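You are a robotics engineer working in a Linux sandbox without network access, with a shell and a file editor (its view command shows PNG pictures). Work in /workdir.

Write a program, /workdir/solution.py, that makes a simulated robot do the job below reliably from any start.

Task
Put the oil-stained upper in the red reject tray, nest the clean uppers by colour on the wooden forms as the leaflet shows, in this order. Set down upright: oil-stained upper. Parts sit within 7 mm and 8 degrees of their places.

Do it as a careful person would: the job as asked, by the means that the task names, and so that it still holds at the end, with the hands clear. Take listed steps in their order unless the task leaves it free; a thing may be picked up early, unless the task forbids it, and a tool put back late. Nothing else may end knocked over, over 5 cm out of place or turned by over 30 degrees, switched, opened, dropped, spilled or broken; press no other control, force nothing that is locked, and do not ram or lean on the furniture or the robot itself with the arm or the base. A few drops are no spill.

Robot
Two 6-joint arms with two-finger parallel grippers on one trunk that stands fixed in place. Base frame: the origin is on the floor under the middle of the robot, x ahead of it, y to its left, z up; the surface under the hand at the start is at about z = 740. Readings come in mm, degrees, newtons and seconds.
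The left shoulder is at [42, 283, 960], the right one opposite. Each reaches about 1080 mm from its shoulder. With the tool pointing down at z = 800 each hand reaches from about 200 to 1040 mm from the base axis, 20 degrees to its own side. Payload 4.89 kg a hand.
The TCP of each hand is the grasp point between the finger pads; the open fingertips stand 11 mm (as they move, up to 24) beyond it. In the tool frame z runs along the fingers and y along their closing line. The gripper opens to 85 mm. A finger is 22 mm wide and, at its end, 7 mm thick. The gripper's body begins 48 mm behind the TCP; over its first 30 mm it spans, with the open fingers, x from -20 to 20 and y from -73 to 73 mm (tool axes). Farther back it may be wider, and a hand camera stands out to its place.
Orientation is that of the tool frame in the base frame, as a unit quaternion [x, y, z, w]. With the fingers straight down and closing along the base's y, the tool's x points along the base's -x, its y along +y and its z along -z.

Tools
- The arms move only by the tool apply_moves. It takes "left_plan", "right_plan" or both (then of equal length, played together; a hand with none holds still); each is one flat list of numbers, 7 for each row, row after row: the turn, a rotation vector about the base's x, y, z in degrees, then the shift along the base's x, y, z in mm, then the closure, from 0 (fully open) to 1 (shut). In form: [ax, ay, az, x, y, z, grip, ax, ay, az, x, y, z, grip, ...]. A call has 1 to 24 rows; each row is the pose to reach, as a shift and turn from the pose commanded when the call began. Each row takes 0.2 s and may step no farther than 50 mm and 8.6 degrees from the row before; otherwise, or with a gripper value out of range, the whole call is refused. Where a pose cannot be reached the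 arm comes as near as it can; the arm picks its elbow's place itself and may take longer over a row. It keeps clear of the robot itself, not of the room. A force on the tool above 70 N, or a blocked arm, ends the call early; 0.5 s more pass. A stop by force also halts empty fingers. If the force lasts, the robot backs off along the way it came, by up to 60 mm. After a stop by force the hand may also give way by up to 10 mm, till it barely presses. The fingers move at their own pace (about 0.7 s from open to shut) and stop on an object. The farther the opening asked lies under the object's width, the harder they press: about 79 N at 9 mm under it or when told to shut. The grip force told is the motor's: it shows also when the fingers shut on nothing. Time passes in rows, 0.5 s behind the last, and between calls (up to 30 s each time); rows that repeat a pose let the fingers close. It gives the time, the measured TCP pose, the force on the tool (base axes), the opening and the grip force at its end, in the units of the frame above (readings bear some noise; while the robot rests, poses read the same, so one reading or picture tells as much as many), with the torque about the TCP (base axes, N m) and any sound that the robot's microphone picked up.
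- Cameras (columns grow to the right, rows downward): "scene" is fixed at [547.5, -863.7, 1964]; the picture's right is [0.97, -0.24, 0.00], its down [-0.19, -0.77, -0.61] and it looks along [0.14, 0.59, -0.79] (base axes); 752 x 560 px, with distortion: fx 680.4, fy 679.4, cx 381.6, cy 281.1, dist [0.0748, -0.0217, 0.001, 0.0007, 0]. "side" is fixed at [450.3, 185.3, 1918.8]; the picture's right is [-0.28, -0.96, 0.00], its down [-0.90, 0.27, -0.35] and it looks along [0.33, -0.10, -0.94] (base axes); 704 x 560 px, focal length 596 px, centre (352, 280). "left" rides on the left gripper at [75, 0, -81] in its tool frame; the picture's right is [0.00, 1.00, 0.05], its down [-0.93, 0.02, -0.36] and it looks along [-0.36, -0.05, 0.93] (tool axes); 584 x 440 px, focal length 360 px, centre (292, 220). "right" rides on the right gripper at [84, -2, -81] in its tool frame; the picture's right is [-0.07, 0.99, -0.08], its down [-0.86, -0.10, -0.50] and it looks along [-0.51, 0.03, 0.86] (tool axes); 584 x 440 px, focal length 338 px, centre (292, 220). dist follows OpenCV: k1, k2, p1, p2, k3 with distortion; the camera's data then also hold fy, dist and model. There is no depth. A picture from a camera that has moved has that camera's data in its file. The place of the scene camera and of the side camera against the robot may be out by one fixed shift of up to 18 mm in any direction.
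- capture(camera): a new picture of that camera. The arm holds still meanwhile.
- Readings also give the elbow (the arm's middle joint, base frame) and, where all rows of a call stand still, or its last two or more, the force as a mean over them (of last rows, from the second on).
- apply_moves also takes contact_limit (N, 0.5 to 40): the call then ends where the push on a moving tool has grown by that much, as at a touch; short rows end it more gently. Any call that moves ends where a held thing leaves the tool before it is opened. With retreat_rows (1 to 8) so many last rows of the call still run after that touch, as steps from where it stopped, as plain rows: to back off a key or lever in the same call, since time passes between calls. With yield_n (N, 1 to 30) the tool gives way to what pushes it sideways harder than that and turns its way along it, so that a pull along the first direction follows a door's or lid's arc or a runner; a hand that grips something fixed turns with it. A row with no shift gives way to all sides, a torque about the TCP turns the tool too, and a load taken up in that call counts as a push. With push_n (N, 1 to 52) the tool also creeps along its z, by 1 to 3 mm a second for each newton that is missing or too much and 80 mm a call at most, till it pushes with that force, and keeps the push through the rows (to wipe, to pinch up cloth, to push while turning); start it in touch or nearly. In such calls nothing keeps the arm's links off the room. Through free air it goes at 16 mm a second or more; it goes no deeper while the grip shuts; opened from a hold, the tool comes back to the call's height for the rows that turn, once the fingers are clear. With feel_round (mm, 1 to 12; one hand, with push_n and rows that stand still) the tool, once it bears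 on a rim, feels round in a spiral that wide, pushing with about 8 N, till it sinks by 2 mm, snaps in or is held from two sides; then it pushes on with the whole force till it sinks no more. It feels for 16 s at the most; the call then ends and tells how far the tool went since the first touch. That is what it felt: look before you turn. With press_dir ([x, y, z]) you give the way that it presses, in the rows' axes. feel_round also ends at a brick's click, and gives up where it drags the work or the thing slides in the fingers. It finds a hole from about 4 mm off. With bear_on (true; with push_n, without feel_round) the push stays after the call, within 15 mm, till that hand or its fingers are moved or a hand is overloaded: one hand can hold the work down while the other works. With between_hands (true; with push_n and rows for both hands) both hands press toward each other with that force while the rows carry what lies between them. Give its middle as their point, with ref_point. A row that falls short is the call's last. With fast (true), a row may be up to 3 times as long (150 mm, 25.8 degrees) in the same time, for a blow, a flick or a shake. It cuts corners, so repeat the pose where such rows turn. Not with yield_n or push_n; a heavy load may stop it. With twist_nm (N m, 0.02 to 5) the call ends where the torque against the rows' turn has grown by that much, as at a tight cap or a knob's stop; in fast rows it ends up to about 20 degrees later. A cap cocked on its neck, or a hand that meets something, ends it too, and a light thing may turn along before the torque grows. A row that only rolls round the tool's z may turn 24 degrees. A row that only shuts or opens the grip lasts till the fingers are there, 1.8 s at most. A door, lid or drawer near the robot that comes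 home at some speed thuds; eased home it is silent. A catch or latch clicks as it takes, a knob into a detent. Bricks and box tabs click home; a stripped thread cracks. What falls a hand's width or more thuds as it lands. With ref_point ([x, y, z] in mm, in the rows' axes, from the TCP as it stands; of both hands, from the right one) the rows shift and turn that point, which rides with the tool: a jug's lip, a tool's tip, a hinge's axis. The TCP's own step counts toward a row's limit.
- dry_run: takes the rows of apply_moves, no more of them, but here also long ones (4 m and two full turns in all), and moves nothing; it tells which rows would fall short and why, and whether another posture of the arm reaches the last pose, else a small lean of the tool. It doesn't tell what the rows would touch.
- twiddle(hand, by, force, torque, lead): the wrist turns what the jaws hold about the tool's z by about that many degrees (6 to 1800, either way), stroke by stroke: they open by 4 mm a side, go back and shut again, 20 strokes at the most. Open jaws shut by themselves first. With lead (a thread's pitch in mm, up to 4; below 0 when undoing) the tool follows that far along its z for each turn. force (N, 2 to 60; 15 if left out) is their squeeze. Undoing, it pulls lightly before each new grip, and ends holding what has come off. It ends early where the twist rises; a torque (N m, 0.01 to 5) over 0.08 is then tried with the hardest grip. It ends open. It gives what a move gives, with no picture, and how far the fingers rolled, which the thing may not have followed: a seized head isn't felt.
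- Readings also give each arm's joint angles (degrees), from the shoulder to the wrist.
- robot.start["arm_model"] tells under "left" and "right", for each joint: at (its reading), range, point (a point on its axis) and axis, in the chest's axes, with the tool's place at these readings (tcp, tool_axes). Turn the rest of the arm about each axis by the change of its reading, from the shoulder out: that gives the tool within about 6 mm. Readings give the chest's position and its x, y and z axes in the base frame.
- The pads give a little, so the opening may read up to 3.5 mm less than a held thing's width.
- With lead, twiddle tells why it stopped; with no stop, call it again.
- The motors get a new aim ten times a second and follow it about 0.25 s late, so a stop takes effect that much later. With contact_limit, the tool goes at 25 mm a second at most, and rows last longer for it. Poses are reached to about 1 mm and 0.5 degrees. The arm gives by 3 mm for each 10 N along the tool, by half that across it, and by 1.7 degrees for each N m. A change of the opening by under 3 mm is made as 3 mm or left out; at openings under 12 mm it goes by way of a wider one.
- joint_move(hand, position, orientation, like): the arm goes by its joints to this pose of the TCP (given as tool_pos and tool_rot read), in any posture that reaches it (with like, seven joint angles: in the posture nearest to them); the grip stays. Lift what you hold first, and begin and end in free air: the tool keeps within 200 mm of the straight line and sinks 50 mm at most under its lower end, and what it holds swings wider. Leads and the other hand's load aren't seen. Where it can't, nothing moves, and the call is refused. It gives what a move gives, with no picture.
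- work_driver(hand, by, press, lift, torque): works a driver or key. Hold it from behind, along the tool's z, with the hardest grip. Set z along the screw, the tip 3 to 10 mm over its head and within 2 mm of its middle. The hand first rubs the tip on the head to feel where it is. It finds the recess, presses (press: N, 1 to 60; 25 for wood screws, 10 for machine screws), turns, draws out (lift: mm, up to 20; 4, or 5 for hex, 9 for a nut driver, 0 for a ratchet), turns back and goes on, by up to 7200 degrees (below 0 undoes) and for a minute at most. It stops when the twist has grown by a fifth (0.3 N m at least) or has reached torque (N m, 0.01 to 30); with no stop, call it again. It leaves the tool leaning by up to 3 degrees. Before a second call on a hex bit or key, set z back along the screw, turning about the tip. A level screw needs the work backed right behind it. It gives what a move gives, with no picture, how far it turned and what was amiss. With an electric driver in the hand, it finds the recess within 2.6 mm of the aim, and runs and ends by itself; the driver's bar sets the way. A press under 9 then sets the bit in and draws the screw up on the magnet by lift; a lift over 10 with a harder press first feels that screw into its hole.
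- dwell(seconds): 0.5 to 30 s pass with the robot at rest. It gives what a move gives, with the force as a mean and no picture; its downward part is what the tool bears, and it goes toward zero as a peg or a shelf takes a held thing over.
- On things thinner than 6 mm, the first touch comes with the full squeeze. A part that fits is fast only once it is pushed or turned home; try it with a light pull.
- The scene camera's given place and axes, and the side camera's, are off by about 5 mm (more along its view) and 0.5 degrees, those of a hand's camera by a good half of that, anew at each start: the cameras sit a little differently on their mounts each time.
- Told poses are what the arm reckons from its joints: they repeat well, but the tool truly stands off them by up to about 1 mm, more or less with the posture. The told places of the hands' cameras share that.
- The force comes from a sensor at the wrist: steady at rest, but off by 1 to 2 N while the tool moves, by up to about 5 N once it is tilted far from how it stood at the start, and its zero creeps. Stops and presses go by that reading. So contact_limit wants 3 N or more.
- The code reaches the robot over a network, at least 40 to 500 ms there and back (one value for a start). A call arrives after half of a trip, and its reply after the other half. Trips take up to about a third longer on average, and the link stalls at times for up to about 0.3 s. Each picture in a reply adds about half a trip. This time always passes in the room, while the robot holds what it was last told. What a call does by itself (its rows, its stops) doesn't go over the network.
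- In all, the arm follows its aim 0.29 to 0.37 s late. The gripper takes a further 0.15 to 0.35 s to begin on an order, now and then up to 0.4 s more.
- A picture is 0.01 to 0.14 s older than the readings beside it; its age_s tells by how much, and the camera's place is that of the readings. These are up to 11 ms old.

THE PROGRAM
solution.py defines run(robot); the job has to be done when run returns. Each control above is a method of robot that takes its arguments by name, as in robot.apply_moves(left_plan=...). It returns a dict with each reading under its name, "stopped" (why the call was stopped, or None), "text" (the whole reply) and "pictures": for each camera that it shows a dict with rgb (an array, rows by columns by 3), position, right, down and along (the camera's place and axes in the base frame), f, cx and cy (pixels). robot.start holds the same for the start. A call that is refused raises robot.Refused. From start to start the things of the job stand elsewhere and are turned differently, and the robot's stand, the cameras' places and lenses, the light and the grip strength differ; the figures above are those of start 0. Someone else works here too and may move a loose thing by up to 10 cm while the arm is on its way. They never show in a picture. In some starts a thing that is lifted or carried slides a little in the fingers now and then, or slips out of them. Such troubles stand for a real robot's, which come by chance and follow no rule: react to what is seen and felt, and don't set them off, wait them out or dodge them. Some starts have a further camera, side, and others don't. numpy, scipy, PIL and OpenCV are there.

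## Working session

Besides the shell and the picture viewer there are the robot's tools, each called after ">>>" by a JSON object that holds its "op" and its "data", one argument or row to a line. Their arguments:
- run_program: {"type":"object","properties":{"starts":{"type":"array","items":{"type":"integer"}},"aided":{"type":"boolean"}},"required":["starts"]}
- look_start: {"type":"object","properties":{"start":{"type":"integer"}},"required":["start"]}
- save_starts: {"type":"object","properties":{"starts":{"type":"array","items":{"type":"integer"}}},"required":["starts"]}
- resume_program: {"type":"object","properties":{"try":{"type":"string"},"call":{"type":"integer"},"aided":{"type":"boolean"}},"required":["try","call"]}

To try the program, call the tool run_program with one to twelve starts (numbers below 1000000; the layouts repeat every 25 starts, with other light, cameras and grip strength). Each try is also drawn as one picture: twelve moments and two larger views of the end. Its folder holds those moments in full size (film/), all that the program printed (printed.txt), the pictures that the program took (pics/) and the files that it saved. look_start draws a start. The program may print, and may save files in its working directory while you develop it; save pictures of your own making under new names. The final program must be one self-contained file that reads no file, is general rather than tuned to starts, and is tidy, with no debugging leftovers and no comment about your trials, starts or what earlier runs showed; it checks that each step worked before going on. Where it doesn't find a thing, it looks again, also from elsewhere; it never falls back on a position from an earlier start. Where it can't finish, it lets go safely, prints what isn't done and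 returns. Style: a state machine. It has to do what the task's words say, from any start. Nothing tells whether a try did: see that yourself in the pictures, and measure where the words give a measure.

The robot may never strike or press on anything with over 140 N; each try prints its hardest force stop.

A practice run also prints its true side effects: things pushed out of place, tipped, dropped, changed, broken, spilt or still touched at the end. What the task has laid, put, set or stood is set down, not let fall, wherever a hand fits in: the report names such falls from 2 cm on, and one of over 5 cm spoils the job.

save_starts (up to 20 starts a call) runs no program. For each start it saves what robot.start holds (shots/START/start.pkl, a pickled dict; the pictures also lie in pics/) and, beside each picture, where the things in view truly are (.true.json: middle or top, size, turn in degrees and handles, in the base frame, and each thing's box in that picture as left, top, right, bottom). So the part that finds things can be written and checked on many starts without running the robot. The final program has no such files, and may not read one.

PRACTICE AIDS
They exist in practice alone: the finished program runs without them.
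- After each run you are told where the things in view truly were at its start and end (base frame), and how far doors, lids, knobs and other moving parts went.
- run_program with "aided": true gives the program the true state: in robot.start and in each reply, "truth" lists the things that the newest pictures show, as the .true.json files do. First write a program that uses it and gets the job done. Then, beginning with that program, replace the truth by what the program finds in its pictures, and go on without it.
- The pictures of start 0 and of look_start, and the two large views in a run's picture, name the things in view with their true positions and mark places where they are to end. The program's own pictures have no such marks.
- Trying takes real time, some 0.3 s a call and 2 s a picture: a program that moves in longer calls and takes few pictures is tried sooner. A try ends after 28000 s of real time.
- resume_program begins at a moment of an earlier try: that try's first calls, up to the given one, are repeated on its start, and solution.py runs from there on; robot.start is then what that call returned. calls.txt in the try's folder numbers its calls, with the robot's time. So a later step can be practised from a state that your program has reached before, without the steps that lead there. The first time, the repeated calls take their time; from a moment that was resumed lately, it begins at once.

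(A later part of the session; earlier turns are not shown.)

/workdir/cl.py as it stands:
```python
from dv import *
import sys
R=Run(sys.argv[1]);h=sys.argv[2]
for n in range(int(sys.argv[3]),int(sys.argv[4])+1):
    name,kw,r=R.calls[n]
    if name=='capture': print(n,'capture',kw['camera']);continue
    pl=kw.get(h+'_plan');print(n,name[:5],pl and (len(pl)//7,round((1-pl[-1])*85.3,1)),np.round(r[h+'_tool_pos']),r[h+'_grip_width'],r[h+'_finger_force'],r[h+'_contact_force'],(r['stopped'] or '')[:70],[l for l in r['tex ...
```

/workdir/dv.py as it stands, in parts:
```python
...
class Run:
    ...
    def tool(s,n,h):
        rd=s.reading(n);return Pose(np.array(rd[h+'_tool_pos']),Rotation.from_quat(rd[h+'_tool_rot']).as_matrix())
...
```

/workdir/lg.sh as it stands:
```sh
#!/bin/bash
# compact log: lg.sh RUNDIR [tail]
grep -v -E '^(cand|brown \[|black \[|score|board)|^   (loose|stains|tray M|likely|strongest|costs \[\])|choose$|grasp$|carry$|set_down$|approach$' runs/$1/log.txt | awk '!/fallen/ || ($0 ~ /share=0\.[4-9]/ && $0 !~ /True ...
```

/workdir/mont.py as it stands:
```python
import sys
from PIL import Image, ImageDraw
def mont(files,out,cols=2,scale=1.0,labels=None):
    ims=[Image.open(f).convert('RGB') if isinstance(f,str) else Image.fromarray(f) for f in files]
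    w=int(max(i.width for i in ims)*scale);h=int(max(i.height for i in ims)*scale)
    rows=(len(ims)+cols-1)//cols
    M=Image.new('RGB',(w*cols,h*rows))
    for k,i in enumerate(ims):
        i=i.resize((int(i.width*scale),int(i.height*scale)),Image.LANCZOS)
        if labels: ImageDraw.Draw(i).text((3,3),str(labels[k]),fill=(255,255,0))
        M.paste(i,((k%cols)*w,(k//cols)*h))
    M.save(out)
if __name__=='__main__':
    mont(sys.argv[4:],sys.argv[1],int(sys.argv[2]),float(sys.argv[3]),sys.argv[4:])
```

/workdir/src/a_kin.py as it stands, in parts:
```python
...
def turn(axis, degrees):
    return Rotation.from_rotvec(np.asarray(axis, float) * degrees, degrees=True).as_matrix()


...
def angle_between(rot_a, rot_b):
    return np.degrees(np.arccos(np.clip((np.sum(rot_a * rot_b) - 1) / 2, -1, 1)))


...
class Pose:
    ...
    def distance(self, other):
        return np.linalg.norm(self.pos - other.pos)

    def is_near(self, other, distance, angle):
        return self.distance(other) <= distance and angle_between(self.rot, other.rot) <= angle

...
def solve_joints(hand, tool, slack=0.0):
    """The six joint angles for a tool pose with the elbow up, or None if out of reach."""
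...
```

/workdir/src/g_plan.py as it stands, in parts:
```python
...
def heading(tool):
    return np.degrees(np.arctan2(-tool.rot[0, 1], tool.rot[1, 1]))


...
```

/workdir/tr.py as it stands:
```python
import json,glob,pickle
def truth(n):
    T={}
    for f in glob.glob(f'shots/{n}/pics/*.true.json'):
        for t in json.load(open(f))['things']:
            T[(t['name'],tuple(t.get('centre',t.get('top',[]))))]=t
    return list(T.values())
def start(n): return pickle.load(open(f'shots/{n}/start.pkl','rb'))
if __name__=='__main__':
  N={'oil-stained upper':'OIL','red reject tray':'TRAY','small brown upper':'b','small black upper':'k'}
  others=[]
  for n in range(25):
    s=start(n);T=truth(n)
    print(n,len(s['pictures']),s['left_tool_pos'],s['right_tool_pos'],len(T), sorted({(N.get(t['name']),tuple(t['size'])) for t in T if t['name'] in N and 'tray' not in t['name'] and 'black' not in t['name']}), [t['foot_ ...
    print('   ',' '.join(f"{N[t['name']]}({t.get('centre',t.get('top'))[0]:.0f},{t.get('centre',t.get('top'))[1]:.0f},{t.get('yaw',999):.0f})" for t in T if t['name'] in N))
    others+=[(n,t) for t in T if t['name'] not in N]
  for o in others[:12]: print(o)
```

>>> {"op": "resume_program", "data": {
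  "try": "026_start343",
  "call": 244,
  "aided": true
}}

```text
start 343: the program ran to its end; ended at 638 s after 105 calls; force stops 0; side effects: none; picture: runs/028_start343/film.png
truly, at the start (base frame, mm): oil-stained upper middle [524.0, -524.0, 783.0], turned -26.0 degrees; red reject tray top [653.0, -690.0, 736.0], turned 75.0 degrees; small brown upper middle [689.0, 172.0, 782.0], turned 11.0 degrees; small brown upper middle [499.0, -197.0, 782.0], turned -49.0 degrees; small brown upper middle [669.0, 319.0, 782.0], turned -153.0 degrees; small brown upper middle [877.0, 140.0, 782.0], turned 9.0 degrees; small brown upper middle [779.0, 1.0, 782.0], turned 4.0 degrees; small black upper middle [790.0, -380.0, 782.0], turned 168.0 degrees; small black upper middle [989.0, 295.0, 782.0], turned 17.0 degrees; small black upper middle [593.0, -5.0, 782.0], turned 65.0 degrees; small black upper middle [821.0, -537.0, 782.0], turned 5.0 degrees
truly, at the end (base frame, mm): oil-stained upper middle [653.0, -686.0, 787.0], turned -8.0 degrees; small brown upper middle [689.0, 172.0, 782.0], turned 11.0 degrees; small brown upper middle [504.0, -202.0, 782.0], turned -49.0 degrees; small brown upper middle [669.0, 319.0, 782.0], turned -153.0 degrees; small brown upper middle [877.0, 140.0, 782.0], turned 9.0 degrees; small brown upper middle [785.0, -128.0, 793.0], turned -7.0 degrees; small black upper middle [767.0, -247.0, 793.0], turned -11.0 degrees; small black upper middle [989.0, 295.0, 782.0], turned 17.0 degrees; small black upper middle [766.0, -246.0, 805.0], turned -11.0 degrees; small black upper middle [821.0, -537.0, 782.0], turned 5.0 degrees
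0 2 0 True width 7.7 61.2 [0.5, 0.1, 0.6] pinched [ 0.   0.  47.8] 0.0 0
   carried True 7.7 [ 1.4  0.1 46.8] 4.0 1
1 2 0 True width 8.8 54.0 [-0.5, 0.3, 0.6] pinched [ 0.   0.  47.8] 0.0 0
   carried True 8.8 [ 0.   0.  46.8] 0.0 1
0 2 -30 True width 7.7 57.9 [0.4, 2.0, 1.7] pinched [-0.7 -0.7 47.8] 0.0 0
   carried True 7.7 [-0.  -1.4 48.8] 0.0 0
0 2 -45 True width 7.7 61.6 [0.9, 3.0, 3.1] pinched [ 0.   0.  47.8] 0.0 0
   carried True 7.7 [-0.7 -0.7 47.8] -1.0 0
1 3 45 True width 8.8 54.3 [-0.2, 3.0, 3.0] pinched [ 0.   0.  47.8] 0.0 0
   carried True 8.8 [ 0.7  0.7 48.8] 0.0 1
1 3 60 True width 8.8 49.3 [0.5, 4.5, 3.5] pinched [-0.7  0.7 47.8] 0.0 0
   carried True 8.8 [ 0.7  0.7 48.8] 0.0 0
0 3 30 True width 7.7 61.5 [0.1, 1.8, 2.1] pinched [ 0.7 -0.7 47.8] 0.0 0
   carried True 7.7 [-0.  -1.4 47.8] -1.0 1
0 0 30 True width 1.9 62.2 [-0.3, 0.8, 1.4] pinched [ 1.4 -0.  47.8] -2.0 0
   carried True 1.9 [ 0.7  0.7 46.8] -2.0 1
0 0 -30 True width 1.9 62.3 [0.3, 0.7, 1.5] pinched [ 1.4  0.  47.8] -2.0 0
   carried True 1.9 [ 0.7 -0.7 48.8] -2.0 1
1 0 45 no way
1 0 60 no way
0 1 -45 no way
```

```bash
cd /workdir && ./lg.sh 026_start338 48 | cut -c1-140 | grep -v -E 'fallen \w+ 0.4|top |File|~~|\^\^' | head -40; python cl.py 338 left 560 582 | cut -c1-150
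```

```text
 984.0 #508 search_nearby
 fallen black 0.88/467 6198 [440. 403. 778.] 132 107 False
 fallen black 0.88/469 6198 [440. 403. 778.] 132 107 False
 fallen black 0.88/469 6198 [440. 403. 778.] 132 107 False
 fallen black 0.88/468 6198 [440. 403. 778.] 132 107 False
 costs [24.3]
 plan black [476. 433. 792.] 132 107 right -90 (-70, 14, '') -> None [414. 12. 748.] 90 0
 sighted 0.86/127 [-0.4 -0.2 0.5] 0.2
 sighted 0.86/69 [-0.3 -0.2 0.6] 0.2
 width 19.2 0.0
 SETBACK The fingers did not get the upper [440. 403. 778.]
1036.0 #532 search_nearby
 fallen black 0.91/460 6480 [466. 433. 778.] 125 107 False
 fallen black 0.91/460 6480 [466. 433. 778.] 125 107 False
 fallen black 0.90/460 6480 [466. 433. 778.] 125 107 False
 costs [23.5]
 plan black [505. 460. 792.] 125 107 right 90 (50, 14, '') -> None [510. 60. 748.] 45 0
 sighted 0.85/132 [-1. -0.1 0.1] 0.1
 sighted 0.74/131 [-1.1 -0.1 0. ] 0.1
 width 45.6 62.8
 touch [-0.3 0.7 20.3] [-1.5, -0.1, 1.0] 45.6
 SETBACK The upper met something above its place [510. 60. 748.]
 touch [-0.1 -0.1 1.2] [-0.5, 1.0, 2.4] 45.3
1103.8 #562 verify
 seen 0.0/0 [0. 0. 0.] [0. 0. 0.]
 SETBACK The upper is not seen where it was set down [466. 433. 778.]
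1115.2 #574 search_nearby
Traceback (most recent call last):
ValueError: cannot convert float NaN to integer

real 1095 s, cpu 146 s, calls 583, pictures 210
560 apply None [ 400.  640. 1120.] 85.2 0.0 [-0.4, -0.2, 0.4]  []
561 apply None [ 400.  640. 1120.] 85.2 0.0 [-0.2, -0.3, 0.2]  []
562 apply None [ 400.  640. 1120.] 85.2 0.1 [-0.2, 0.1, 0.6]  []
563 apply None [ 400.  640. 1120.] 85.2 0.1 [-0.3, -0.4, 0.6]  []
564 apply None [ 400.  640. 1120.] 85.2 0.1 [-0.2, -0.2, 0.4]  []
565 apply None [ 400.  640. 1120.] 85.2 0.1 [-0.4, 0.0, 0.5]  []
566 apply None [ 400.  640. 1120.] 85.2 0.1 [-0.2, -0.3, 0.6]  []
567 apply None [ 400.  640. 1120.] 85.2 0.0 [-0.1, -0.1, 0.5]  []
568 apply None [ 400.  640. 1120.] 85.2 0.1 [-0.2, 0.0, 0.5]  []
569 apply None [ 400.  640. 1120.] 85.2 0.1 [-0.1, -0.1, 0.4]  []
570 apply None [ 400.  640. 1120.] 85.2 0.0 [-0.2, 0.1, 0.5]  []
571 apply None [ 400.  640. 1120.] 85.2 0.0 [-0.2, -0.4, 0.4]  []
572 apply None [ 400.  640. 1120.] 85.2 0.1 [-0.1, -0.1, 0.3]  []
573 apply None [ 400.  640. 1120.] 85.2 0.0 [-0.3, -0.3, 0.6]  []
574 apply None [ 400.  640. 1120.] 85.2 0.1 [-0.2, 0.0, 0.5]  []
575 apply None [ 400.  640. 1120.] 85.2 0.0 [-0.2, -0.2, 0.6]  []
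576 apply None [ 400.  640. 1120.] 85.2 0.0 [-0.2, -0.3, 0.5]  []
577 apply None [ 400.  640. 1120.] 85.2 0.0 [-0.3, -0.3, 0.0]  []
578 apply None [ 400.  640. 1120.] 85.2 0.1 [-0.5, -0.3, 0.5]  []
579 apply None [ 400.  640. 1120.] 85.2 0.0 [0.0, -0.2, 0.3]  []
580 apply None [ 400.  640. 1120.] 85.2 0.0 [-0.3, -0.4, 0.4]  []
581 apply None [ 400.  640. 1120.] 85.2 0.0 [-0.4, -0.1, 0.6]  []
582 apply None [ 400.  640. 1120.] 85.2 0.2 [-0.3, -0.2, 0.3]  []
```

```bash
cd /workdir && ./lg.sh 026_start340 900 | grep -E 'plan|width|slid|SETBACK|INJ|stopped|seen|no way|top tray' | cut -c1-130 | head -75
```

```text
 plan tray [883. -45. 747.] -6 0 right 180 (-15, 0, '') -> tray [ 639. -679. 751.] 159 0
 width 50.4 31.5
 INJECT over form 90
 SETBACK An upper slipped out of the fingers [ 841. -229. 885.]
 plan tray [ 915. -234. 755.] 61 12 right 165 (-15, 0, '') -> None [462. -84. 747.] 135 0
 width 50.4 31.7
 seen 0.93/208 [-1.3 0.5 0.2] [0.2 0.1 1.8]
 plan tray [463. -85. 747.] 137 0 right 180 (0, 0, '') -> tray [ 639. -679. 751.] 159 0
 width 50.0 31.0
 seen 0.76/212 [ 1.3 -0.5 0.9] [ 0.1 -1.4 0.6]
 plan black [ 790. -389. 747.] 172 0 right 165 (0, 0, '') -> black [ 800. -269. 758.] -13 0
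 width 51.2 42.0
 INJECT over brown 125
 SETBACK An upper slipped out of the fingers [ 844. -473. 922.]
 plan black [ 849. -448. 792.] 177 119 right 13 (-180, 78, 'pinch') -> None [ 414. -560. 792.] -168 119
 width 4.3 48.8
 seen 0.93/228 [5.1 4.5 4.2] [ 0.2 -1.6 2.4]
 plan black [ 408. -555. 791.] -171 119 left -75 (60, 14, '') -> None [ 414. -276. 747.] 45 0
 width 57.3 32.7
 SETBACK The upper could not be brought to its place [ 414. -276. 747.]
 seen 0.89/139 [-2.3 -2.1 -2.1] [0.1 0. 1.2]
 plan black [ 410. -556. 792.] -172 118 left -75 (60, 14, '') -> None [ 414. -276. 747.] 45 0
 width 56.8 53.0
 SETBACK The upper could not be brought to its place [ 414. -276. 747.]
 seen 0.88/140 [-1.5 -1.8 -1.4] [ 0.5 -0.7 0.9]
 plan black [ 412. -557. 792.] -174 117 left 105 (-80, 14, '') -> None [ 414. -180. 747.] -90 0
 width 57.5 53.2
 seen 0.96/97 [-1.7 0.1 -0.2] [-0.6 -0.7 1. ]
 plan black [ 529. -409. 747.] 148 0 right 165 (0, 0, '') -> black [ 800. -269. 758.] -13 0
 width 51.2 41.7
 seen 0.88/77 [-0.6 0.6 -0.1] [0.6 0.7 0.3]
 plan brown [ 582. -238. 747.] -81 0 right 180 (0, 0, '') -> brown [ 827. -154. 758.] -13 0
 width 50.0 31.4
 INJECT over black 150
 SETBACK An upper slipped out of the fingers [ 729. -244. 947.]
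 plan black [ 798. -271. 758.] -19 1 right 180 (0, 0, '') -> None [ 702. -420. 747.] 45 0
 width 50.0 31.4
 seen 0.99/205 [ 0.2 -0.4 0.3] [ 0.1 -0.5 -0.1]
 plan brown [657. -94. 792.] 124 119 right -105 (-80, 14, '') -> None [ 510. -324. 747.] 45 0
 width 57.3 32.5
 seen 0.97/197 [-1.1 -1.4 0.4] [ 0.1 0.2 -3.5]
 plan black [ 703. -420. 747.] 45 0 right 165 (0, 0, '') -> black [ 800. -269. 758.] -13 0
 width 50.8 36.4
 slid 5.7
 seen 0.86/80 [-3.1 -0.1 0. ] [-0.1 0.1 0.7]
 plan brown [ 860. -532. 747.] 171 0 right 180 (0, 0, '') -> brown [ 827. -154. 758.] -13 0
 width 50.4 31.1
 seen 0.88/75 [1.3 0.1 0.8] [ 1.2 0.3 -0.2]
 plan black [ 414. -178. 747.] -89 0 right 165 (0, 0, '') -> black [ 797. -269. 770.] -13 2
 width 51.2 40.9
 INJECT over brown 125
 SETBACK An upper slipped out of the fingers [ 512. -434. 921.]
 plan black [ 532. -455. 747.] -86 0 right 165 (0, 0, '') -> black [ 797. -269. 770.] -13 2
 width 51.2 41.1
 seen 0.90/85 [-0.4 -1.3 0.2] [ 0.2 -0.1 -0.6]
 plan brown [643. 32. 747.] 31 0 right 0 (0, 0, '') -> brown [ 824. -154. 770.] -13 2
 width 50.4 31.7
 INJECT over brown 125
 SETBACK An upper slipped out of the fingers [ 436. -300. 922.]
 SETBACK An upper is nowhere to be seen [ 594. -780. 803.]
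 SETBACK An upper is nowhere to be seen [ 606. -780. 887.]
 plan brown [ 641. -681. 752.] 157 2 right 180 (0, 0, '') -> None [ 702. -516. 747.] 0 0
 width 47.2 39.8
 seen 0.80/215 [ 0.1 1.3 -1.1] [1.1 0.6 0.7]
 top tray 0.09/405 1.23
 SETBACK An upper is nowhere to be seen [ 594. -780. 803.]
 SETBACK An upper is nowhere to be seen [ 594. -780. 803.]
 SETBACK An upper is nowhere to be seen [ 618. -780. 851.]
 SETBACK An upper is nowhere to be seen [ 606. -780. 875.]
 SETBACK An upper is nowhere to be seen [ 558. -768. 851.]
 SETBACK An upper is nowhere to be seen [ 558. -768. 839.]
 SETBACK An upper is nowhere to be seen [ 618. -780. 851.]
 SETBACK An upper is nowhere to be seen [ 618. -780. 851.]
 SETBACK An upper is nowhere to be seen [ 594. -780. 803.]
 SETBACK An upper is nowhere to be seen [ 594. -780. 803.]
```

```bash
cd /workdir && cat > w.py <<'E'
from dv import *
import re,collections
for d in sorted(glob.glob('runs/02[3-6]*')):
    R=Run(d);c=0
    for n,(name,kw,r) in enumerate(R.calls):
        if name!='apply_moves' or r['stopped']: continue
        h='left' if 'left_plan' in kw else 'right';b=R.tool(n-1,h);row=np.array(kw[h+'_plan'][-7:])
        aim=Pose(b.pos+row[3:6],turn(row[:3],1.0)@b.rot);got=R.tool(n,h)
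        if not got.is_near(aim,6,3):
            c+=1
            if c<5: print(d[5:],n,h,'aim',aim.pos.round(),round(heading(aim)),round(180-aim.tilt),'off',round(got.distance(aim)),round(angle_between(got.rot,aim.rot)),'J',np.round(r[h+'_joint angles']),solve_joints(h,aim,6).round() if solve_joints(h,aim,6) is not None else None,r['text'].splitlines()[0][:200])
E
python w.py; ./lg.sh 026_start341 900 | grep -E 'plan|SETBACK|INJ|stopped|no way' | cut -c1-130 | head -75
```

```text
023_start305 208 left aim [ 825.    5. 1027.] -164 0 off 7 0 J [  20.   68.    0.    1.   69.   90. -144.] None time_s: 423.9
023_start305 271 right aim [ 872.   18. 1027.] -96 15 off 38 0 J [ 16.  72.   0.   1.  78.  76. 113.] None time_s: 564.8
023_start306 392 left aim [ 938.   95. 1022.] -160 15 off 28 1 J [  14.   69.    0.    6.   89.   98. -146.] None time_s: 806.4
026_start337 94 left aim [797. -75. 998.] -159 0 off 18 0 J [  25.   70.    0.    2.   73.   90. -134.] None time_s: 221.6
026_start338 563 right aim [ 437.  301. 1016.] 78 25 off 207 140 J [  62.   59.    0.   81.  191.  113. -156.] [ 49.  34.  74. 130.  78. -26.] time_s: 1105.0
026_start338 564 right aim [359. 430. 967.] 42 29 off 181 159 J [  62.   59.    0.   81.  191.  113. -156.] [ 68.  54.  46. 119. 112.  19.] time_s: 1105.9
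026_start338 565 right aim [ 405. -401. 1047.] 50 13 off 787 159 J [  62.   59.    0.   81.  191.  113. -156.] [-11. -17. 118.  95. 102. -60.] time_s: 1106.9
026_start338 566 right aim [ 422.  352. 1120.] -150 55 off 303 0 J [  62.   59.    0.   81.  191.  113. -156.] [  62.   35.   74.  160.  113. -156.] time_s: 1107.8
026_start340 139 left aim [ 389. -327.  882.] -10 40 off 19 17 J [ 64.  50.   0.  63. 127. 114.  63.] [ 66.  47.  77. 150. 121.  48.] time_s: 291.5
026_start340 146 left aim [ 284. -457. 1006.] -23 25 off 155 63 J [ 62.  60.   0.  51. 145.  88.  94.] [ 72.  55.  36. 108. 108.  46.] time_s: 308.5
026_start340 177 left aim [ 390. -327.  883.] -9 39 off 18 16 J [ 64.  50.   0.  63. 126. 115.  63.] [ 66.  48.  76. 149. 121.  49.] time_s: 374.1
026_start340 184 left aim [ 287. -458. 1007.] -23 25 off 149 60 J [ 62.  60.   0.  49. 141.  87.  91.] [ 72.  55.  35. 108. 108.  46.] time_s: 391.3
026_start342 187 right aim [ 878. -467.  827.] -39 42 off 7 1 J [ -2.  58.   0.  59. 120. 131.  28.] [ -1.  58.  59. 120. 132.  28.] time_s: 423.6
026_start342 188 right aim [ 877. -430.  868.] -39 42 off 7 1 J [  1.  57.   0.  56. 112. 132.  32.] [  1.  56.  56. 113. 132.  32.] time_s: 424.8
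026_start342 550 right aim [ 902. -164. 1016.] -133 0 off 17 0 J [  8.  69.   0.   2.  71.  90. 141.] None time_s: 1248.3
 plan tray [655. 592. 743.] 122 0 left 165 (-45, 0, '') -> tray [ 733. -386. 747.] -8 0
 INJECT over black 60
 SETBACK An upper slipped out of the fingers [490. 16. 855.]
 plan tray [451. -38. 743.] 174 0 right 180 (0, 0, '') -> tray [ 733. -386. 747.] 172 0
 plan black [ 826. -123. 743.] -160 0 right 180 (0, 0, '') -> black [797. 33. 755.] 2 0
 INJECT over reject 125
 SETBACK An upper slipped out of the fingers [ 799. -456. 919.]
 plan black [ 744. -471. 768.] 10 28 right 180 (0, 0, '') -> None [ 798. -612. 743.] 0 0
 plan black [ 799. -610. 748.] 0 7 right 180 (0, 0, '') -> None [ 750. -756. 743.] 0 0
 plan black [ 754. -754. 750.] 1 9 right 180 (0, 0, '') -> None [ 654. -612. 743.] 0 0
 plan black [602. -29. 743.] 119 0 left 180 (0, 0, '') -> black [797. 33. 755.] 2 0
 plan brown [595. 183. 743.] -129 0 left -165 (0, 0, '') -> brown [793. 154. 755.] 2 0
 INJECT over black 125
 SETBACK An upper slipped out of the fingers [815. 249. 919.]
 plan brown [620. 374. 743.] 5 0 left 0 (0, 0, '') -> brown [793. 154. 755.] 2 0
 plan black [790. 291. 743.] -179 0 left 180 (0, 0, '') -> black [794. 33. 767.] 2 2
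 SETBACK The upper is not where it was [790. 291. 794.]
 plan black [ 613. -197. 743.] 61 0 left 180 (0, 0, '') -> black [794. 33. 767.] 2 2
 plan brown [861. 431. 743.] -15 0 left -15 (0, 0, '') -> brown [790. 154. 767.] 2 2
 INJECT over form 150
 SETBACK An upper slipped out of the fingers [794. 73. 944.]
 plan brown [871. 266. 791.] -35 112 left -75 (95, 8, '') -> None [558. 347. 790.] 6 112
 plan black [791. 36. 767.] 8 2 left 180 (0, 0, '') -> None [ 702. -132. 743.] 0 0
 plan brown [562. 348. 788.] 9 118 left -75 (50, 14, '') -> None [558. 492. 743.] 0 0
 #298 stopped: stopped in row 1 (left hand): the held thing left the tool; the commanded pose is now the measured one
 SETBACK An upper slipped out of the fingers [559. 318. 775.]
 plan brown [538. 390. 788.] 27 108 left -90 (50, 8, '') -> None [462. 492. 743.] -135 0
 plan black [ 702. -133. 743.] -4 0 left 180 (0, 0, '') -> black [794. 33. 767.] 2 2
 plan brown [465. 494. 743.] -129 0 left -165 (0, 0, '') -> brown [790. 154. 767.] 2 2
 plan black [796. 352. 743.] 179 0 left 180 (0, 0, '') -> black [791. 33. 779.] 2 5
 INJECT over brown 150
 SETBACK An upper slipped out of the fingers [804. 104. 944.]
 plan black [643. 80. 789.] -17 109 left -90 (50, 8, '') -> None [510. 204. 743.] 180 0
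 plan black [511. 202. 743.] -173 0 left 180 (0, 0, '') -> black [791. 33. 779.] 2 5
 plan brown [915. 601. 743.] -179 0 left 0 (-15, 0, '') -> brown [787. 154. 779.] 2 5
 INJECT over brown 150
 SETBACK An upper slipped out of the fingers [732. 200. 945.]
 plan brown [790. 148. 767.] -6 3 right 180 (-15, 0, '') -> None [558. 12. 743.] 0 0
 plan brown [657. 195. 788.] 50 107 right -90 (-70, 14, '') -> None [ 702. -132. 743.] 45 0
 plan brown [558. 15. 743.] 2 0 right 180 (-15, 0, '') -> brown [790. 154. 767.] 2 2
 plan brown [ 695. -133. 743.] 40 0 left -165 (0, 0, '') -> brown [787. 154. 779.] 2 5
 plan black [ 653. -612. 743.] -1 0 right 180 (-15, 0, '') -> black [788. 33. 791.] 2 7
 INJECT over black 60
 SETBACK An upper slipped out of the fingers [820. -69. 854.]
 plan brown [901. 66. 799.] -45 125 left -12 (180, 78, 'pinch') -> None [702. 390. 800.] 174 125
 plan brown [697. 382. 789.] 177 118 left 75 (80, 8, '') -> None [558. 297. 789.] 173 118
 plan brown [562. 301. 788.] 170 118 right 75 (60, 8, '') -> None [558. 444. 743.] 0 0
 plan black [ 772. -165. 743.] -112 0 right 180 (-15, 0, '') -> black [788. 33. 791.] 2 7
 plan brown [555. 444. 743.] -1 0 left 0 (0, 0, '') -> brown [784. 154. 791.] 2 7
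 INJECT over form 150
 SETBACK An upper slipped out of the fingers [757. -48. 944.]
 plan brown [ 732. -118. 743.] -76 0 left -165 (0, 0, '') -> brown [784. 154. 791.] 2 7
 plan brown [ 983. -265. 743.] -8 0 right 165 (-30, 0, '') -> brown [780. 154. 804.] 2 10
 INJECT over black 175
 SETBACK An upper slipped out of the fingers [867. 11. 969.]
 plan brown [871. -86. 788.] 43 108 right 105 (-80, 14, '') -> None [558. -36. 743.] -135 0
 plan brown [559. -33. 743.] -133 0 left -165 (0, 0, '') -> brown [780. 154. 804.] 2 10
```

View /workdir/runs/026_start341/film.png

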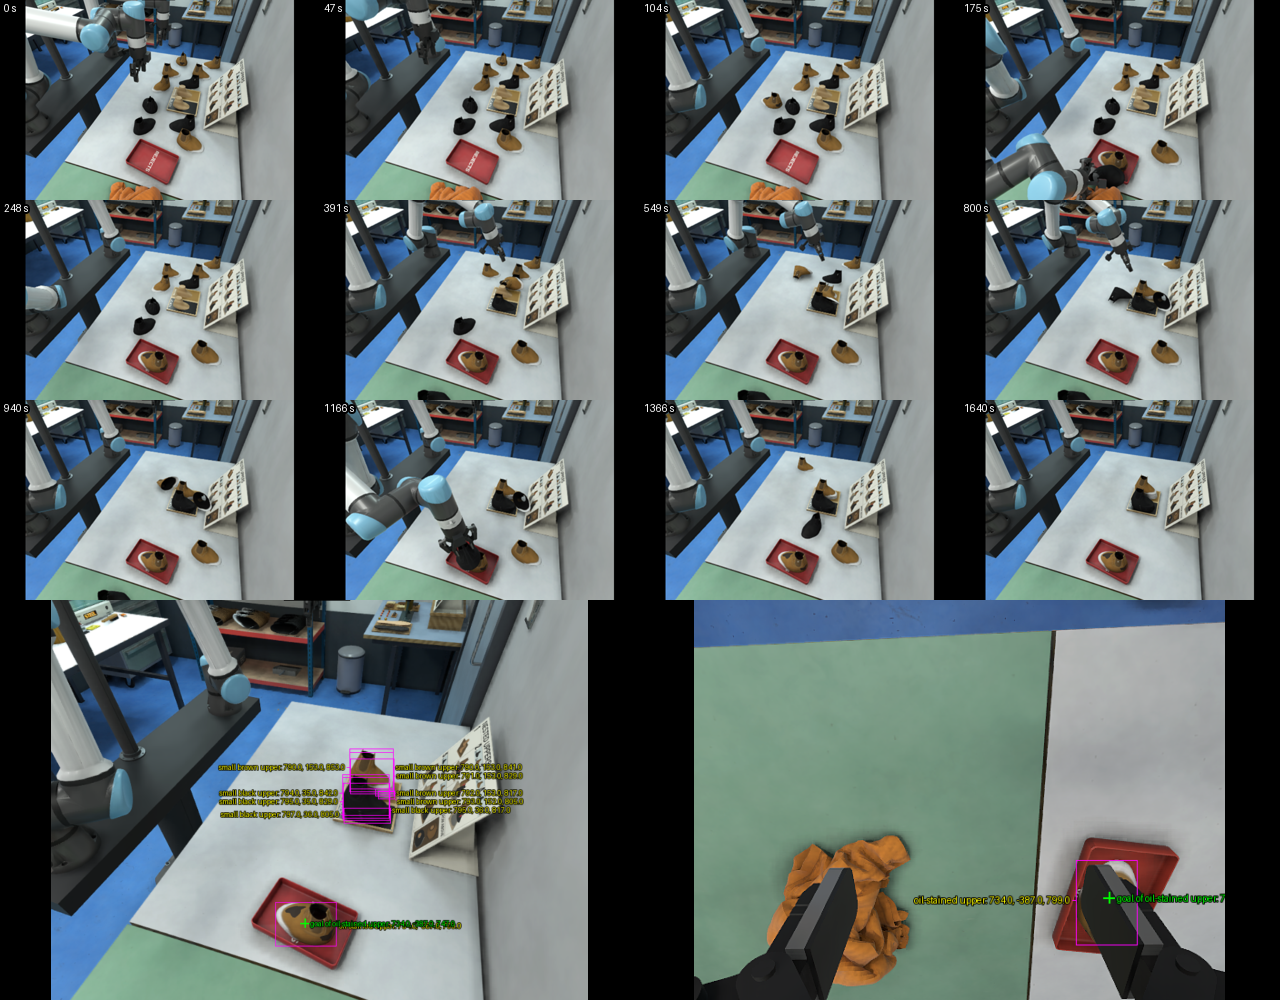

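```bash
cd /workdir && wc -l src/*.py && cat src/i_job.py
```

```text
  175 src/a_kin.py
   91 src/b_pic.py
  140 src/c_shape.py
  164 src/d_fit.py
  181 src/e_find.py
   98 src/e_lost.py
  257 src/f_scene.py
  343 src/g_plan.py
   77 src/h_arms.py
  318 src/i_job.py
 1844 total
# ------------------------------------------------------------------------------------------------
# The job, as a state machine: each state is a method that returns the next one
# ------------------------------------------------------------------------------------------------

# Views for the left hand, mirrored for the right one: x, y, z, yaw and lean.
PARKED = (400, 640, 1120, 0, 0)
SURVEYS = [
    [(440, 560, 1160, 10, 0), (640, 600, 1150, 0, 5), (780, 480, 1150, 0, 18), (620, 220, 1150, 60, 5),
     (660, 420, 1130, -75, 0), (740, 130, 1100, -15, 15), (460, 170, 1160, -10, 0)],
    [(540, 660, 1170, -25, 5), (720, 640, 1130, -45, 12), (800, 300, 1140, 30, 15), (640, 40, 1140, 10, 10),
     (500, 330, 1180, 50, 0)],
]
TOUCH = 5.0             # newtons
SEATED_WITHIN = (0.55, 0.7, 0.85, 1.0)      # shares of what is allowed, from the first attempt on
MOST_SETBACKS = 14      # since the job last got a step further


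class Job:
    def __init__(self, robot):
        self.arms = Arms(robot)
        self.scene = None
        self.transfer = None
        self.load = None        # the held upper, posed in the tool frame
        self.held_width = None
        self.doubts = []        # where things may not be as they are known
        self.furthest = 0       # the most uppers that have been in place
        self.setbacks = 0
        self.misfits = []       # the uppers that were set down too far off the next seat, one for each time

    def run(self):
        state = self.survey
        while state:
            log('%6.1f #%d' % (self.arms.reading['time_s'], len(REC.calls) - 1), state.__name__)
            state = state()

    # --- States ---

    def survey(self):
        pictures = []
        for views in SURVEYS:
            pictures += self.sweep(views)
            self.scene = read_scene(pictures, self.arms.mounts) or self.scene
            if self.scene and not self.scene.missing():
                break
        if DEBUG: snapshot(self)
        return self.choose if self.scene else self.finish

    def choose(self):
        scene = self.scene
        if self.setbacks > MOST_SETBACKS:
            return self.finish
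        if self.doubts:
            return self.search_nearby
        place, astray = scene.next_place(), scene.astray()
        askew = [upper for upper in astray if upper in self.misfits[-1:] and len(self.misfits) < 3]
        self.transfer = plan_transfer(scene, askew, place) or plan_transfer(scene, astray, None)
        if not self.transfer and scene.missing():
            return self.search_everywhere
        if not self.transfer and not place:
            return self.inspect
        self.transfer = self.transfer or plan_transfer(scene, scene.waiting(place), place)
        if DEBUG: describe(self.transfer)
        return self.approach if self.transfer else self.make_room

    def make_room(self):
        """No upper that is due can be taken, so one of their neighbours is moved aside."""
        scene = self.scene
        due = scene.waiting(scene.next_place())
        neighbours = [other for other in scene.loose if any(
            0 < np.linalg.norm(other.middle - upper.neck) < 190 for upper in due)]
        self.transfer = plan_transfer(scene, neighbours, None)
        self.setback("No hand can get at the next upper", due[0].middle)
        if DEBUG: describe(self.transfer)
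        return self.approach if self.transfer else self.choose if self.setbacks < 4 else self.finish

    def approach(self):
        upper, hand = self.transfer.upper, self.transfer.hand
        if not self.travel(hand, self.transfer.grasp.before(upper)):
            return self.setback("The hand did not get to the upper", upper.middle)
        seen = self.sighted(WIDE, (10, 8))
        if not seen:
            return self.setback("The upper is not where it was", upper.middle)
        upper.pose = seen
        return self.grasp

    def grasp(self):
        upper, hand, grasp = self.transfer.upper, self.transfer.hand, self.transfer.grasp
        self.arms.open_to(hand, grasp.opening)
        rows = [grasp.before(upper)] + rows_between(grasp.before(upper), grasp.on(upper))
        if self.arms.follow(hand, rows, contact_limit=TOUCH) and (grasp.pinch or self.sighted(NEAR, (12, 10))):
            self.arms.squeeze(hand, 0.0 if grasp.pinch else NECK_WIDTH)
            log('   width', self.arms.opening(hand), self.arms.reading[f"{hand}_finger_force"])
            if self.holds():
                self.load = upper.at(self.arms.tool(hand).inverse() @ upper.pose)
                self.held_width = self.arms.opening(hand)
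                if upper in self.scene.astray() and not self.transfer.place:
                    self.doubts.append(upper.middle)
                return self.carry
        self.let_go()
        self.scene.loose.remove(upper)
        return self.setback("The fingers did not get the upper", upper.middle)

    def carry(self):
        transfer, hand = self.transfer, self.transfer.hand
        above = transfer.target.raised(transfer.entry())
        arrived = (self.arms.go(hand, self.arms.tool(hand).raised(HOVER)) and self.keep_hold()
                   and self.travel(hand, above @ self.load.pose.inverse(), [transfer.upper]))
        if not self.keep_hold():
            return self.lost()
        if not arrived:
            return self.turn_back("The upper could not be brought to its place")
        if DEBUG: snapshot(self)
        return self.sight_tray if transfer.place == "tray" else self.set_down

    def sight_tray(self):
        scene, picture = self.scene, self.arms.look(self.transfer.hand)
        tray = replace(scene.tray)
        hidden = hidden_by(picture, scene.uppers() + [self.load.at(picture.tool @ self.load.pose)])
        match = fit(tray, [picture], [hidden], STANDING, NEAR)
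        log('   tray under the load', match, fmt(scene.tray.pose.inverse() @ tray.pose))
        if match.points > 20 and (match.share < NO_MATCH or not tray.pose.is_near(scene.tray.pose, 12, 6)):
            return self.turn_back("The tray is not where it was")
        return self.set_down

    def set_down(self):
        transfer, hand = self.transfer, self.transfer.hand
        seat = transfer.target @ self.load.pose.inverse()
        above = seat.raised(transfer.entry())
        slowly = [seat.raised(height) for height in np.arange(8, -26, -1.5)]
        self.arms.follow(hand, [above] + rows_between(above, seat.raised(10)) + slowly, contact_limit=TOUCH)
        log('   touch', (self.arms.tool(hand).pos - seat.pos).round(1), self.arms.reading[f"{hand}_contact_force"], self.arms.opening(hand))
        if not self.holds():
            return self.lost()
        if self.arms.tool(hand).pos[2] > seat.pos[2] + 16 and not self.turned_back():
            return self.turn_back("The upper met something above its place")
        transfer.upper.pose = transfer.target
        self.let_go()
        return self.verify

    def verify(self):
        scene, upper, place = self.scene, self.transfer.upper, self.transfer.place
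        pictures = []
        own = self.transfer.hand
        for hand, yaws in ((own, (-80, 80)), (OTHER[own], (-100, 100)), (own, (-30, 30)), (OTHER[own], (-50, 50))):
            pictures += self.look_at(hand, upper.middle, yaws)
            seen, match = scene.refit(upper, pictures, SEATED)
            if match.share > GOOD_MATCH and match.points > 60:
                break
        if DEBUG: snapshot(self)
        log('   seen', match, fmt(upper.pose.inverse() @ seen.pose))
        if match.share < FAIR_MATCH or match.points < 40 or scene.is_double(seen, [upper]):
            scene.loose.remove(upper)
            return self.setback("The upper is not seen where it was set down", upper.middle)
        upper.pose = scene.settled(seen.pose) if place is None else seen.pose
        if place is None:
            self.setbacks += 1
            return self.choose
        if place == "tray":
            scene.follow_tray(pictures)
        log('   misfit', round(scene.misfit(upper, place), 2))
        if scene.misfit(upper, place) > SEATED_WITHIN[min(len(self.misfits), 3)]:
            self.misfits.append(upper)
            return self.setback("The upper sits off its place")
        scene.loose.remove(upper)
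        scene.placed[place].append(upper)
        self.misfits = []
        if sum(map(len, scene.placed.values())) > self.furthest:
            self.furthest, self.setbacks = self.furthest + 1, 0
        return self.choose

    def search_nearby(self):
        spot = np.append(self.doubts[-1][:2], self.scene.table + 55)
        self.doubts = [doubt for doubt in self.doubts if np.hypot(*(doubt - spot)[:2]) > 60]
        yaws = np.array((-110, -40, 40, 110)) + 15 * (self.setbacks % 3 - 1)
        if DEBUG: snapshot(self)
        self.scene.refresh(self.look_at(self.nearest_hand(spot), spot, yaws), cells_around(spot, 240))
        if DEBUG: snapshot(self)
        return self.choose

    def search_everywhere(self):
        scene, known = self.scene, list(self.scene.loose)
        if DEBUG: snapshot(self)
        scene.refresh(self.sweep(SURVEYS[self.setbacks % 4 // 2]))
        if DEBUG: snapshot(self)
        self.doubts += [upper.middle for upper in scene.astray() if upper not in known]
        return self.setback("An upper is nowhere to be seen", scene.hint) if scene.missing() else self.choose

    def inspect(self):
        scene = self.scene
        for holder in (scene.board, scene.tray):
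            spot = holder.pose.pos + 50 * UP
            scene.refresh(self.look_at(self.nearest_hand(spot), spot, (-80, 0, 80)), cells_around(spot, 120))
        if DEBUG: snapshot(self)
        return self.setback("An upper has left its place") if scene.loose or scene.missing() else self.finish

    def finish(self):
        for hand in HANDS:
            self.park(hand)
        if not self.scene:
            print("Not done: the board, the tray, the leaflet or the uppers were not found; nothing was moved.")
            return None
        short = {place: count - len(self.scene.placed[place]) for place, count in WANTED.items()}
        for place in filter(short.get, short):
            print("Not done: the oil-stained upper is not in its place in the reject tray." if place == "tray" else
                  f"Not done: {short[place]} of the {WANTED[place]} clean {place} uppers are not nested on their form.")
        if not any(short.values()):
            print("Done: the oil-stained upper stands in the reject tray and the clean uppers are nested by colour.")
        return None

    # --- When something goes wrong ---

    def setback(self, what, where=None):
        log('  SETBACK', what, None if where is None else where.round())
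        print(f"{what}.")
        self.setbacks += 1
        if where is not None:
            self.doubts.append(where)
        return self.choose

    def lost(self):
        where = self.arms.tool(self.transfer.hand).apply(self.load.middle)
        self.scene.loose.remove(self.transfer.upper)
        self.let_go()
        return self.setback("An upper slipped out of the fingers", where)

    def turned_back(self):
        return self.transfer.target is self.transfer.upper.pose

    def turn_back(self, what):
        """Brings the held upper back to where it came from; failing that, lowers it where it is."""
        transfer, hand = self.transfer, self.transfer.hand
        self.setback(what, transfer.target.pos)
        if not self.turned_back():
            self.transfer = replace(transfer, target=transfer.upper.pose, place=None)
            return self.carry
        tool = self.arms.tool(hand)
        self.arms.go(hand, tool.raised(self.scene.table - tool.pos[2]), contact_limit=TOUCH)
        self.scene.loose.remove(transfer.upper)
        self.let_go()
        return self.setback("The upper was set down on the way", tool.pos)

    # --- Holding ---

    def holds(self):
        """A pinched wall is too thin to be felt; there the look after setting down has to tell."""
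        return self.transfer.grasp.pinch or self.arms.holds(self.transfer.hand)

    def keep_hold(self):
        """Tells whether the upper is still held. If it has slid, takes note and tightens the grip."""
        hand = self.transfer.hand
        if 25 < self.arms.opening(hand) < self.held_width - 0.8:
            self.arms.squeeze(hand, self.arms.opening(hand))
            slide = (self.held_width - self.arms.opening(hand)) / NECK_TAPER
            log('   slid', round(slide, 1))
            self.load.pose, self.held_width = self.load.pose.shifted((0, 0, min(slide, 15))), self.arms.opening(hand)
        return self.holds()

    def let_go(self):
        hand, grasp = self.transfer.hand, self.transfer.grasp
        tool, self.load = self.arms.tool(hand), None
        self.arms.open_to(hand, grasp.opening)
        self.arms.go(hand, grasp.backed_off(tool))
        self.arms.open_to(hand, FULLY_OPEN)

    # --- Moving and looking ---

    def nearest_hand(self, point):
        """The hand on the side of a point; near the middle, the one that is already there."""
        return min(HANDS, key=lambda hand: np.linalg.norm(self.arms.tool(hand).pos - point) - 1.5 * SIDE[hand] * point[1])

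    def travel(self, hand, pose, without=()):
        """Brings a hand to a pose, once the other one is out of the way."""
        return self.park(OTHER[hand]) and self.drive(hand, pose, self.load, without)

    def park(self, hand):
        parked = fixed_view(hand, PARKED)
        if self.drive(hand, parked):
            return True
        tool = self.arms.tool(hand)
        self.arms.go(hand, tool.raised(max(parked.pos[2] - tool.pos[2], 0)))
        return self.arms.tool(hand).pos[2] > parked.pos[2] - 100 and self.arms.swing(hand, parked)

    def drive(self, hand, pose, load=None, without=()):
        start = self.arms.tool(hand)
        if start.is_near(pose, 2, 1):
            return True
        way = find_way(hand, start, pose, self.scene and Obstacles(self.scene, without), load)
        if DEBUG and way is None: log('   no way', hand, start.pos.round(), pose.pos.round())
        return way is not None and self.arms.follow(hand, way)

    def sweep(self, views):
        return [self.arms.look(hand) for hand in HANDS for view in views if self.travel(hand, fixed_view(hand, view))]

    def look_at(self, hand, point, yaws):
        """Pictures of a point along some directions, counted from that toward the leaflet."""
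        views = viewpoints(hand, point, self.scene.leaflet.yaw + np.array(yaws), Obstacles(self.scene))
        now = heading(self.arms.tool(hand))
        if views and abs(wrap(heading(views[0]) - now)) > abs(wrap(heading(views[-1]) - now)):
            views.reverse()
        return [self.arms.look(hand) for view in views if self.travel(hand, view)]

    def sighted(self, reaches, within):
        """The upper's pose as the hand sees it from where it is, or None unless it is about as it was."""
        upper = self.transfer.upper
        seen, match = self.scene.refit(upper, [self.arms.look(self.transfer.hand)], UNMOVED, reaches)
        log('   sighted', match, upper.pose.local(seen.pose.pos).round(1), round(wrap(seen.pose.yaw - upper.pose.yaw), 1))
        if upper in self.scene.astray():
            return upper.pose if match.points < 50 or match.share > NO_MATCH and upper.pose.is_near(seen.pose, 16, 12) else None
        return self.scene.settled(seen.pose) if match.share > GOOD_MATCH and upper.pose.is_near(seen.pose, *within) else None


def fixed_view(hand, view):
    x, y, z, yaw, lean = view
    return Pose(np.array([x, SIDE[hand] * y, z], float), tool_rot(SIDE[hand] * yaw, lean))


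def run(robot):
    Job(robot).run()
```

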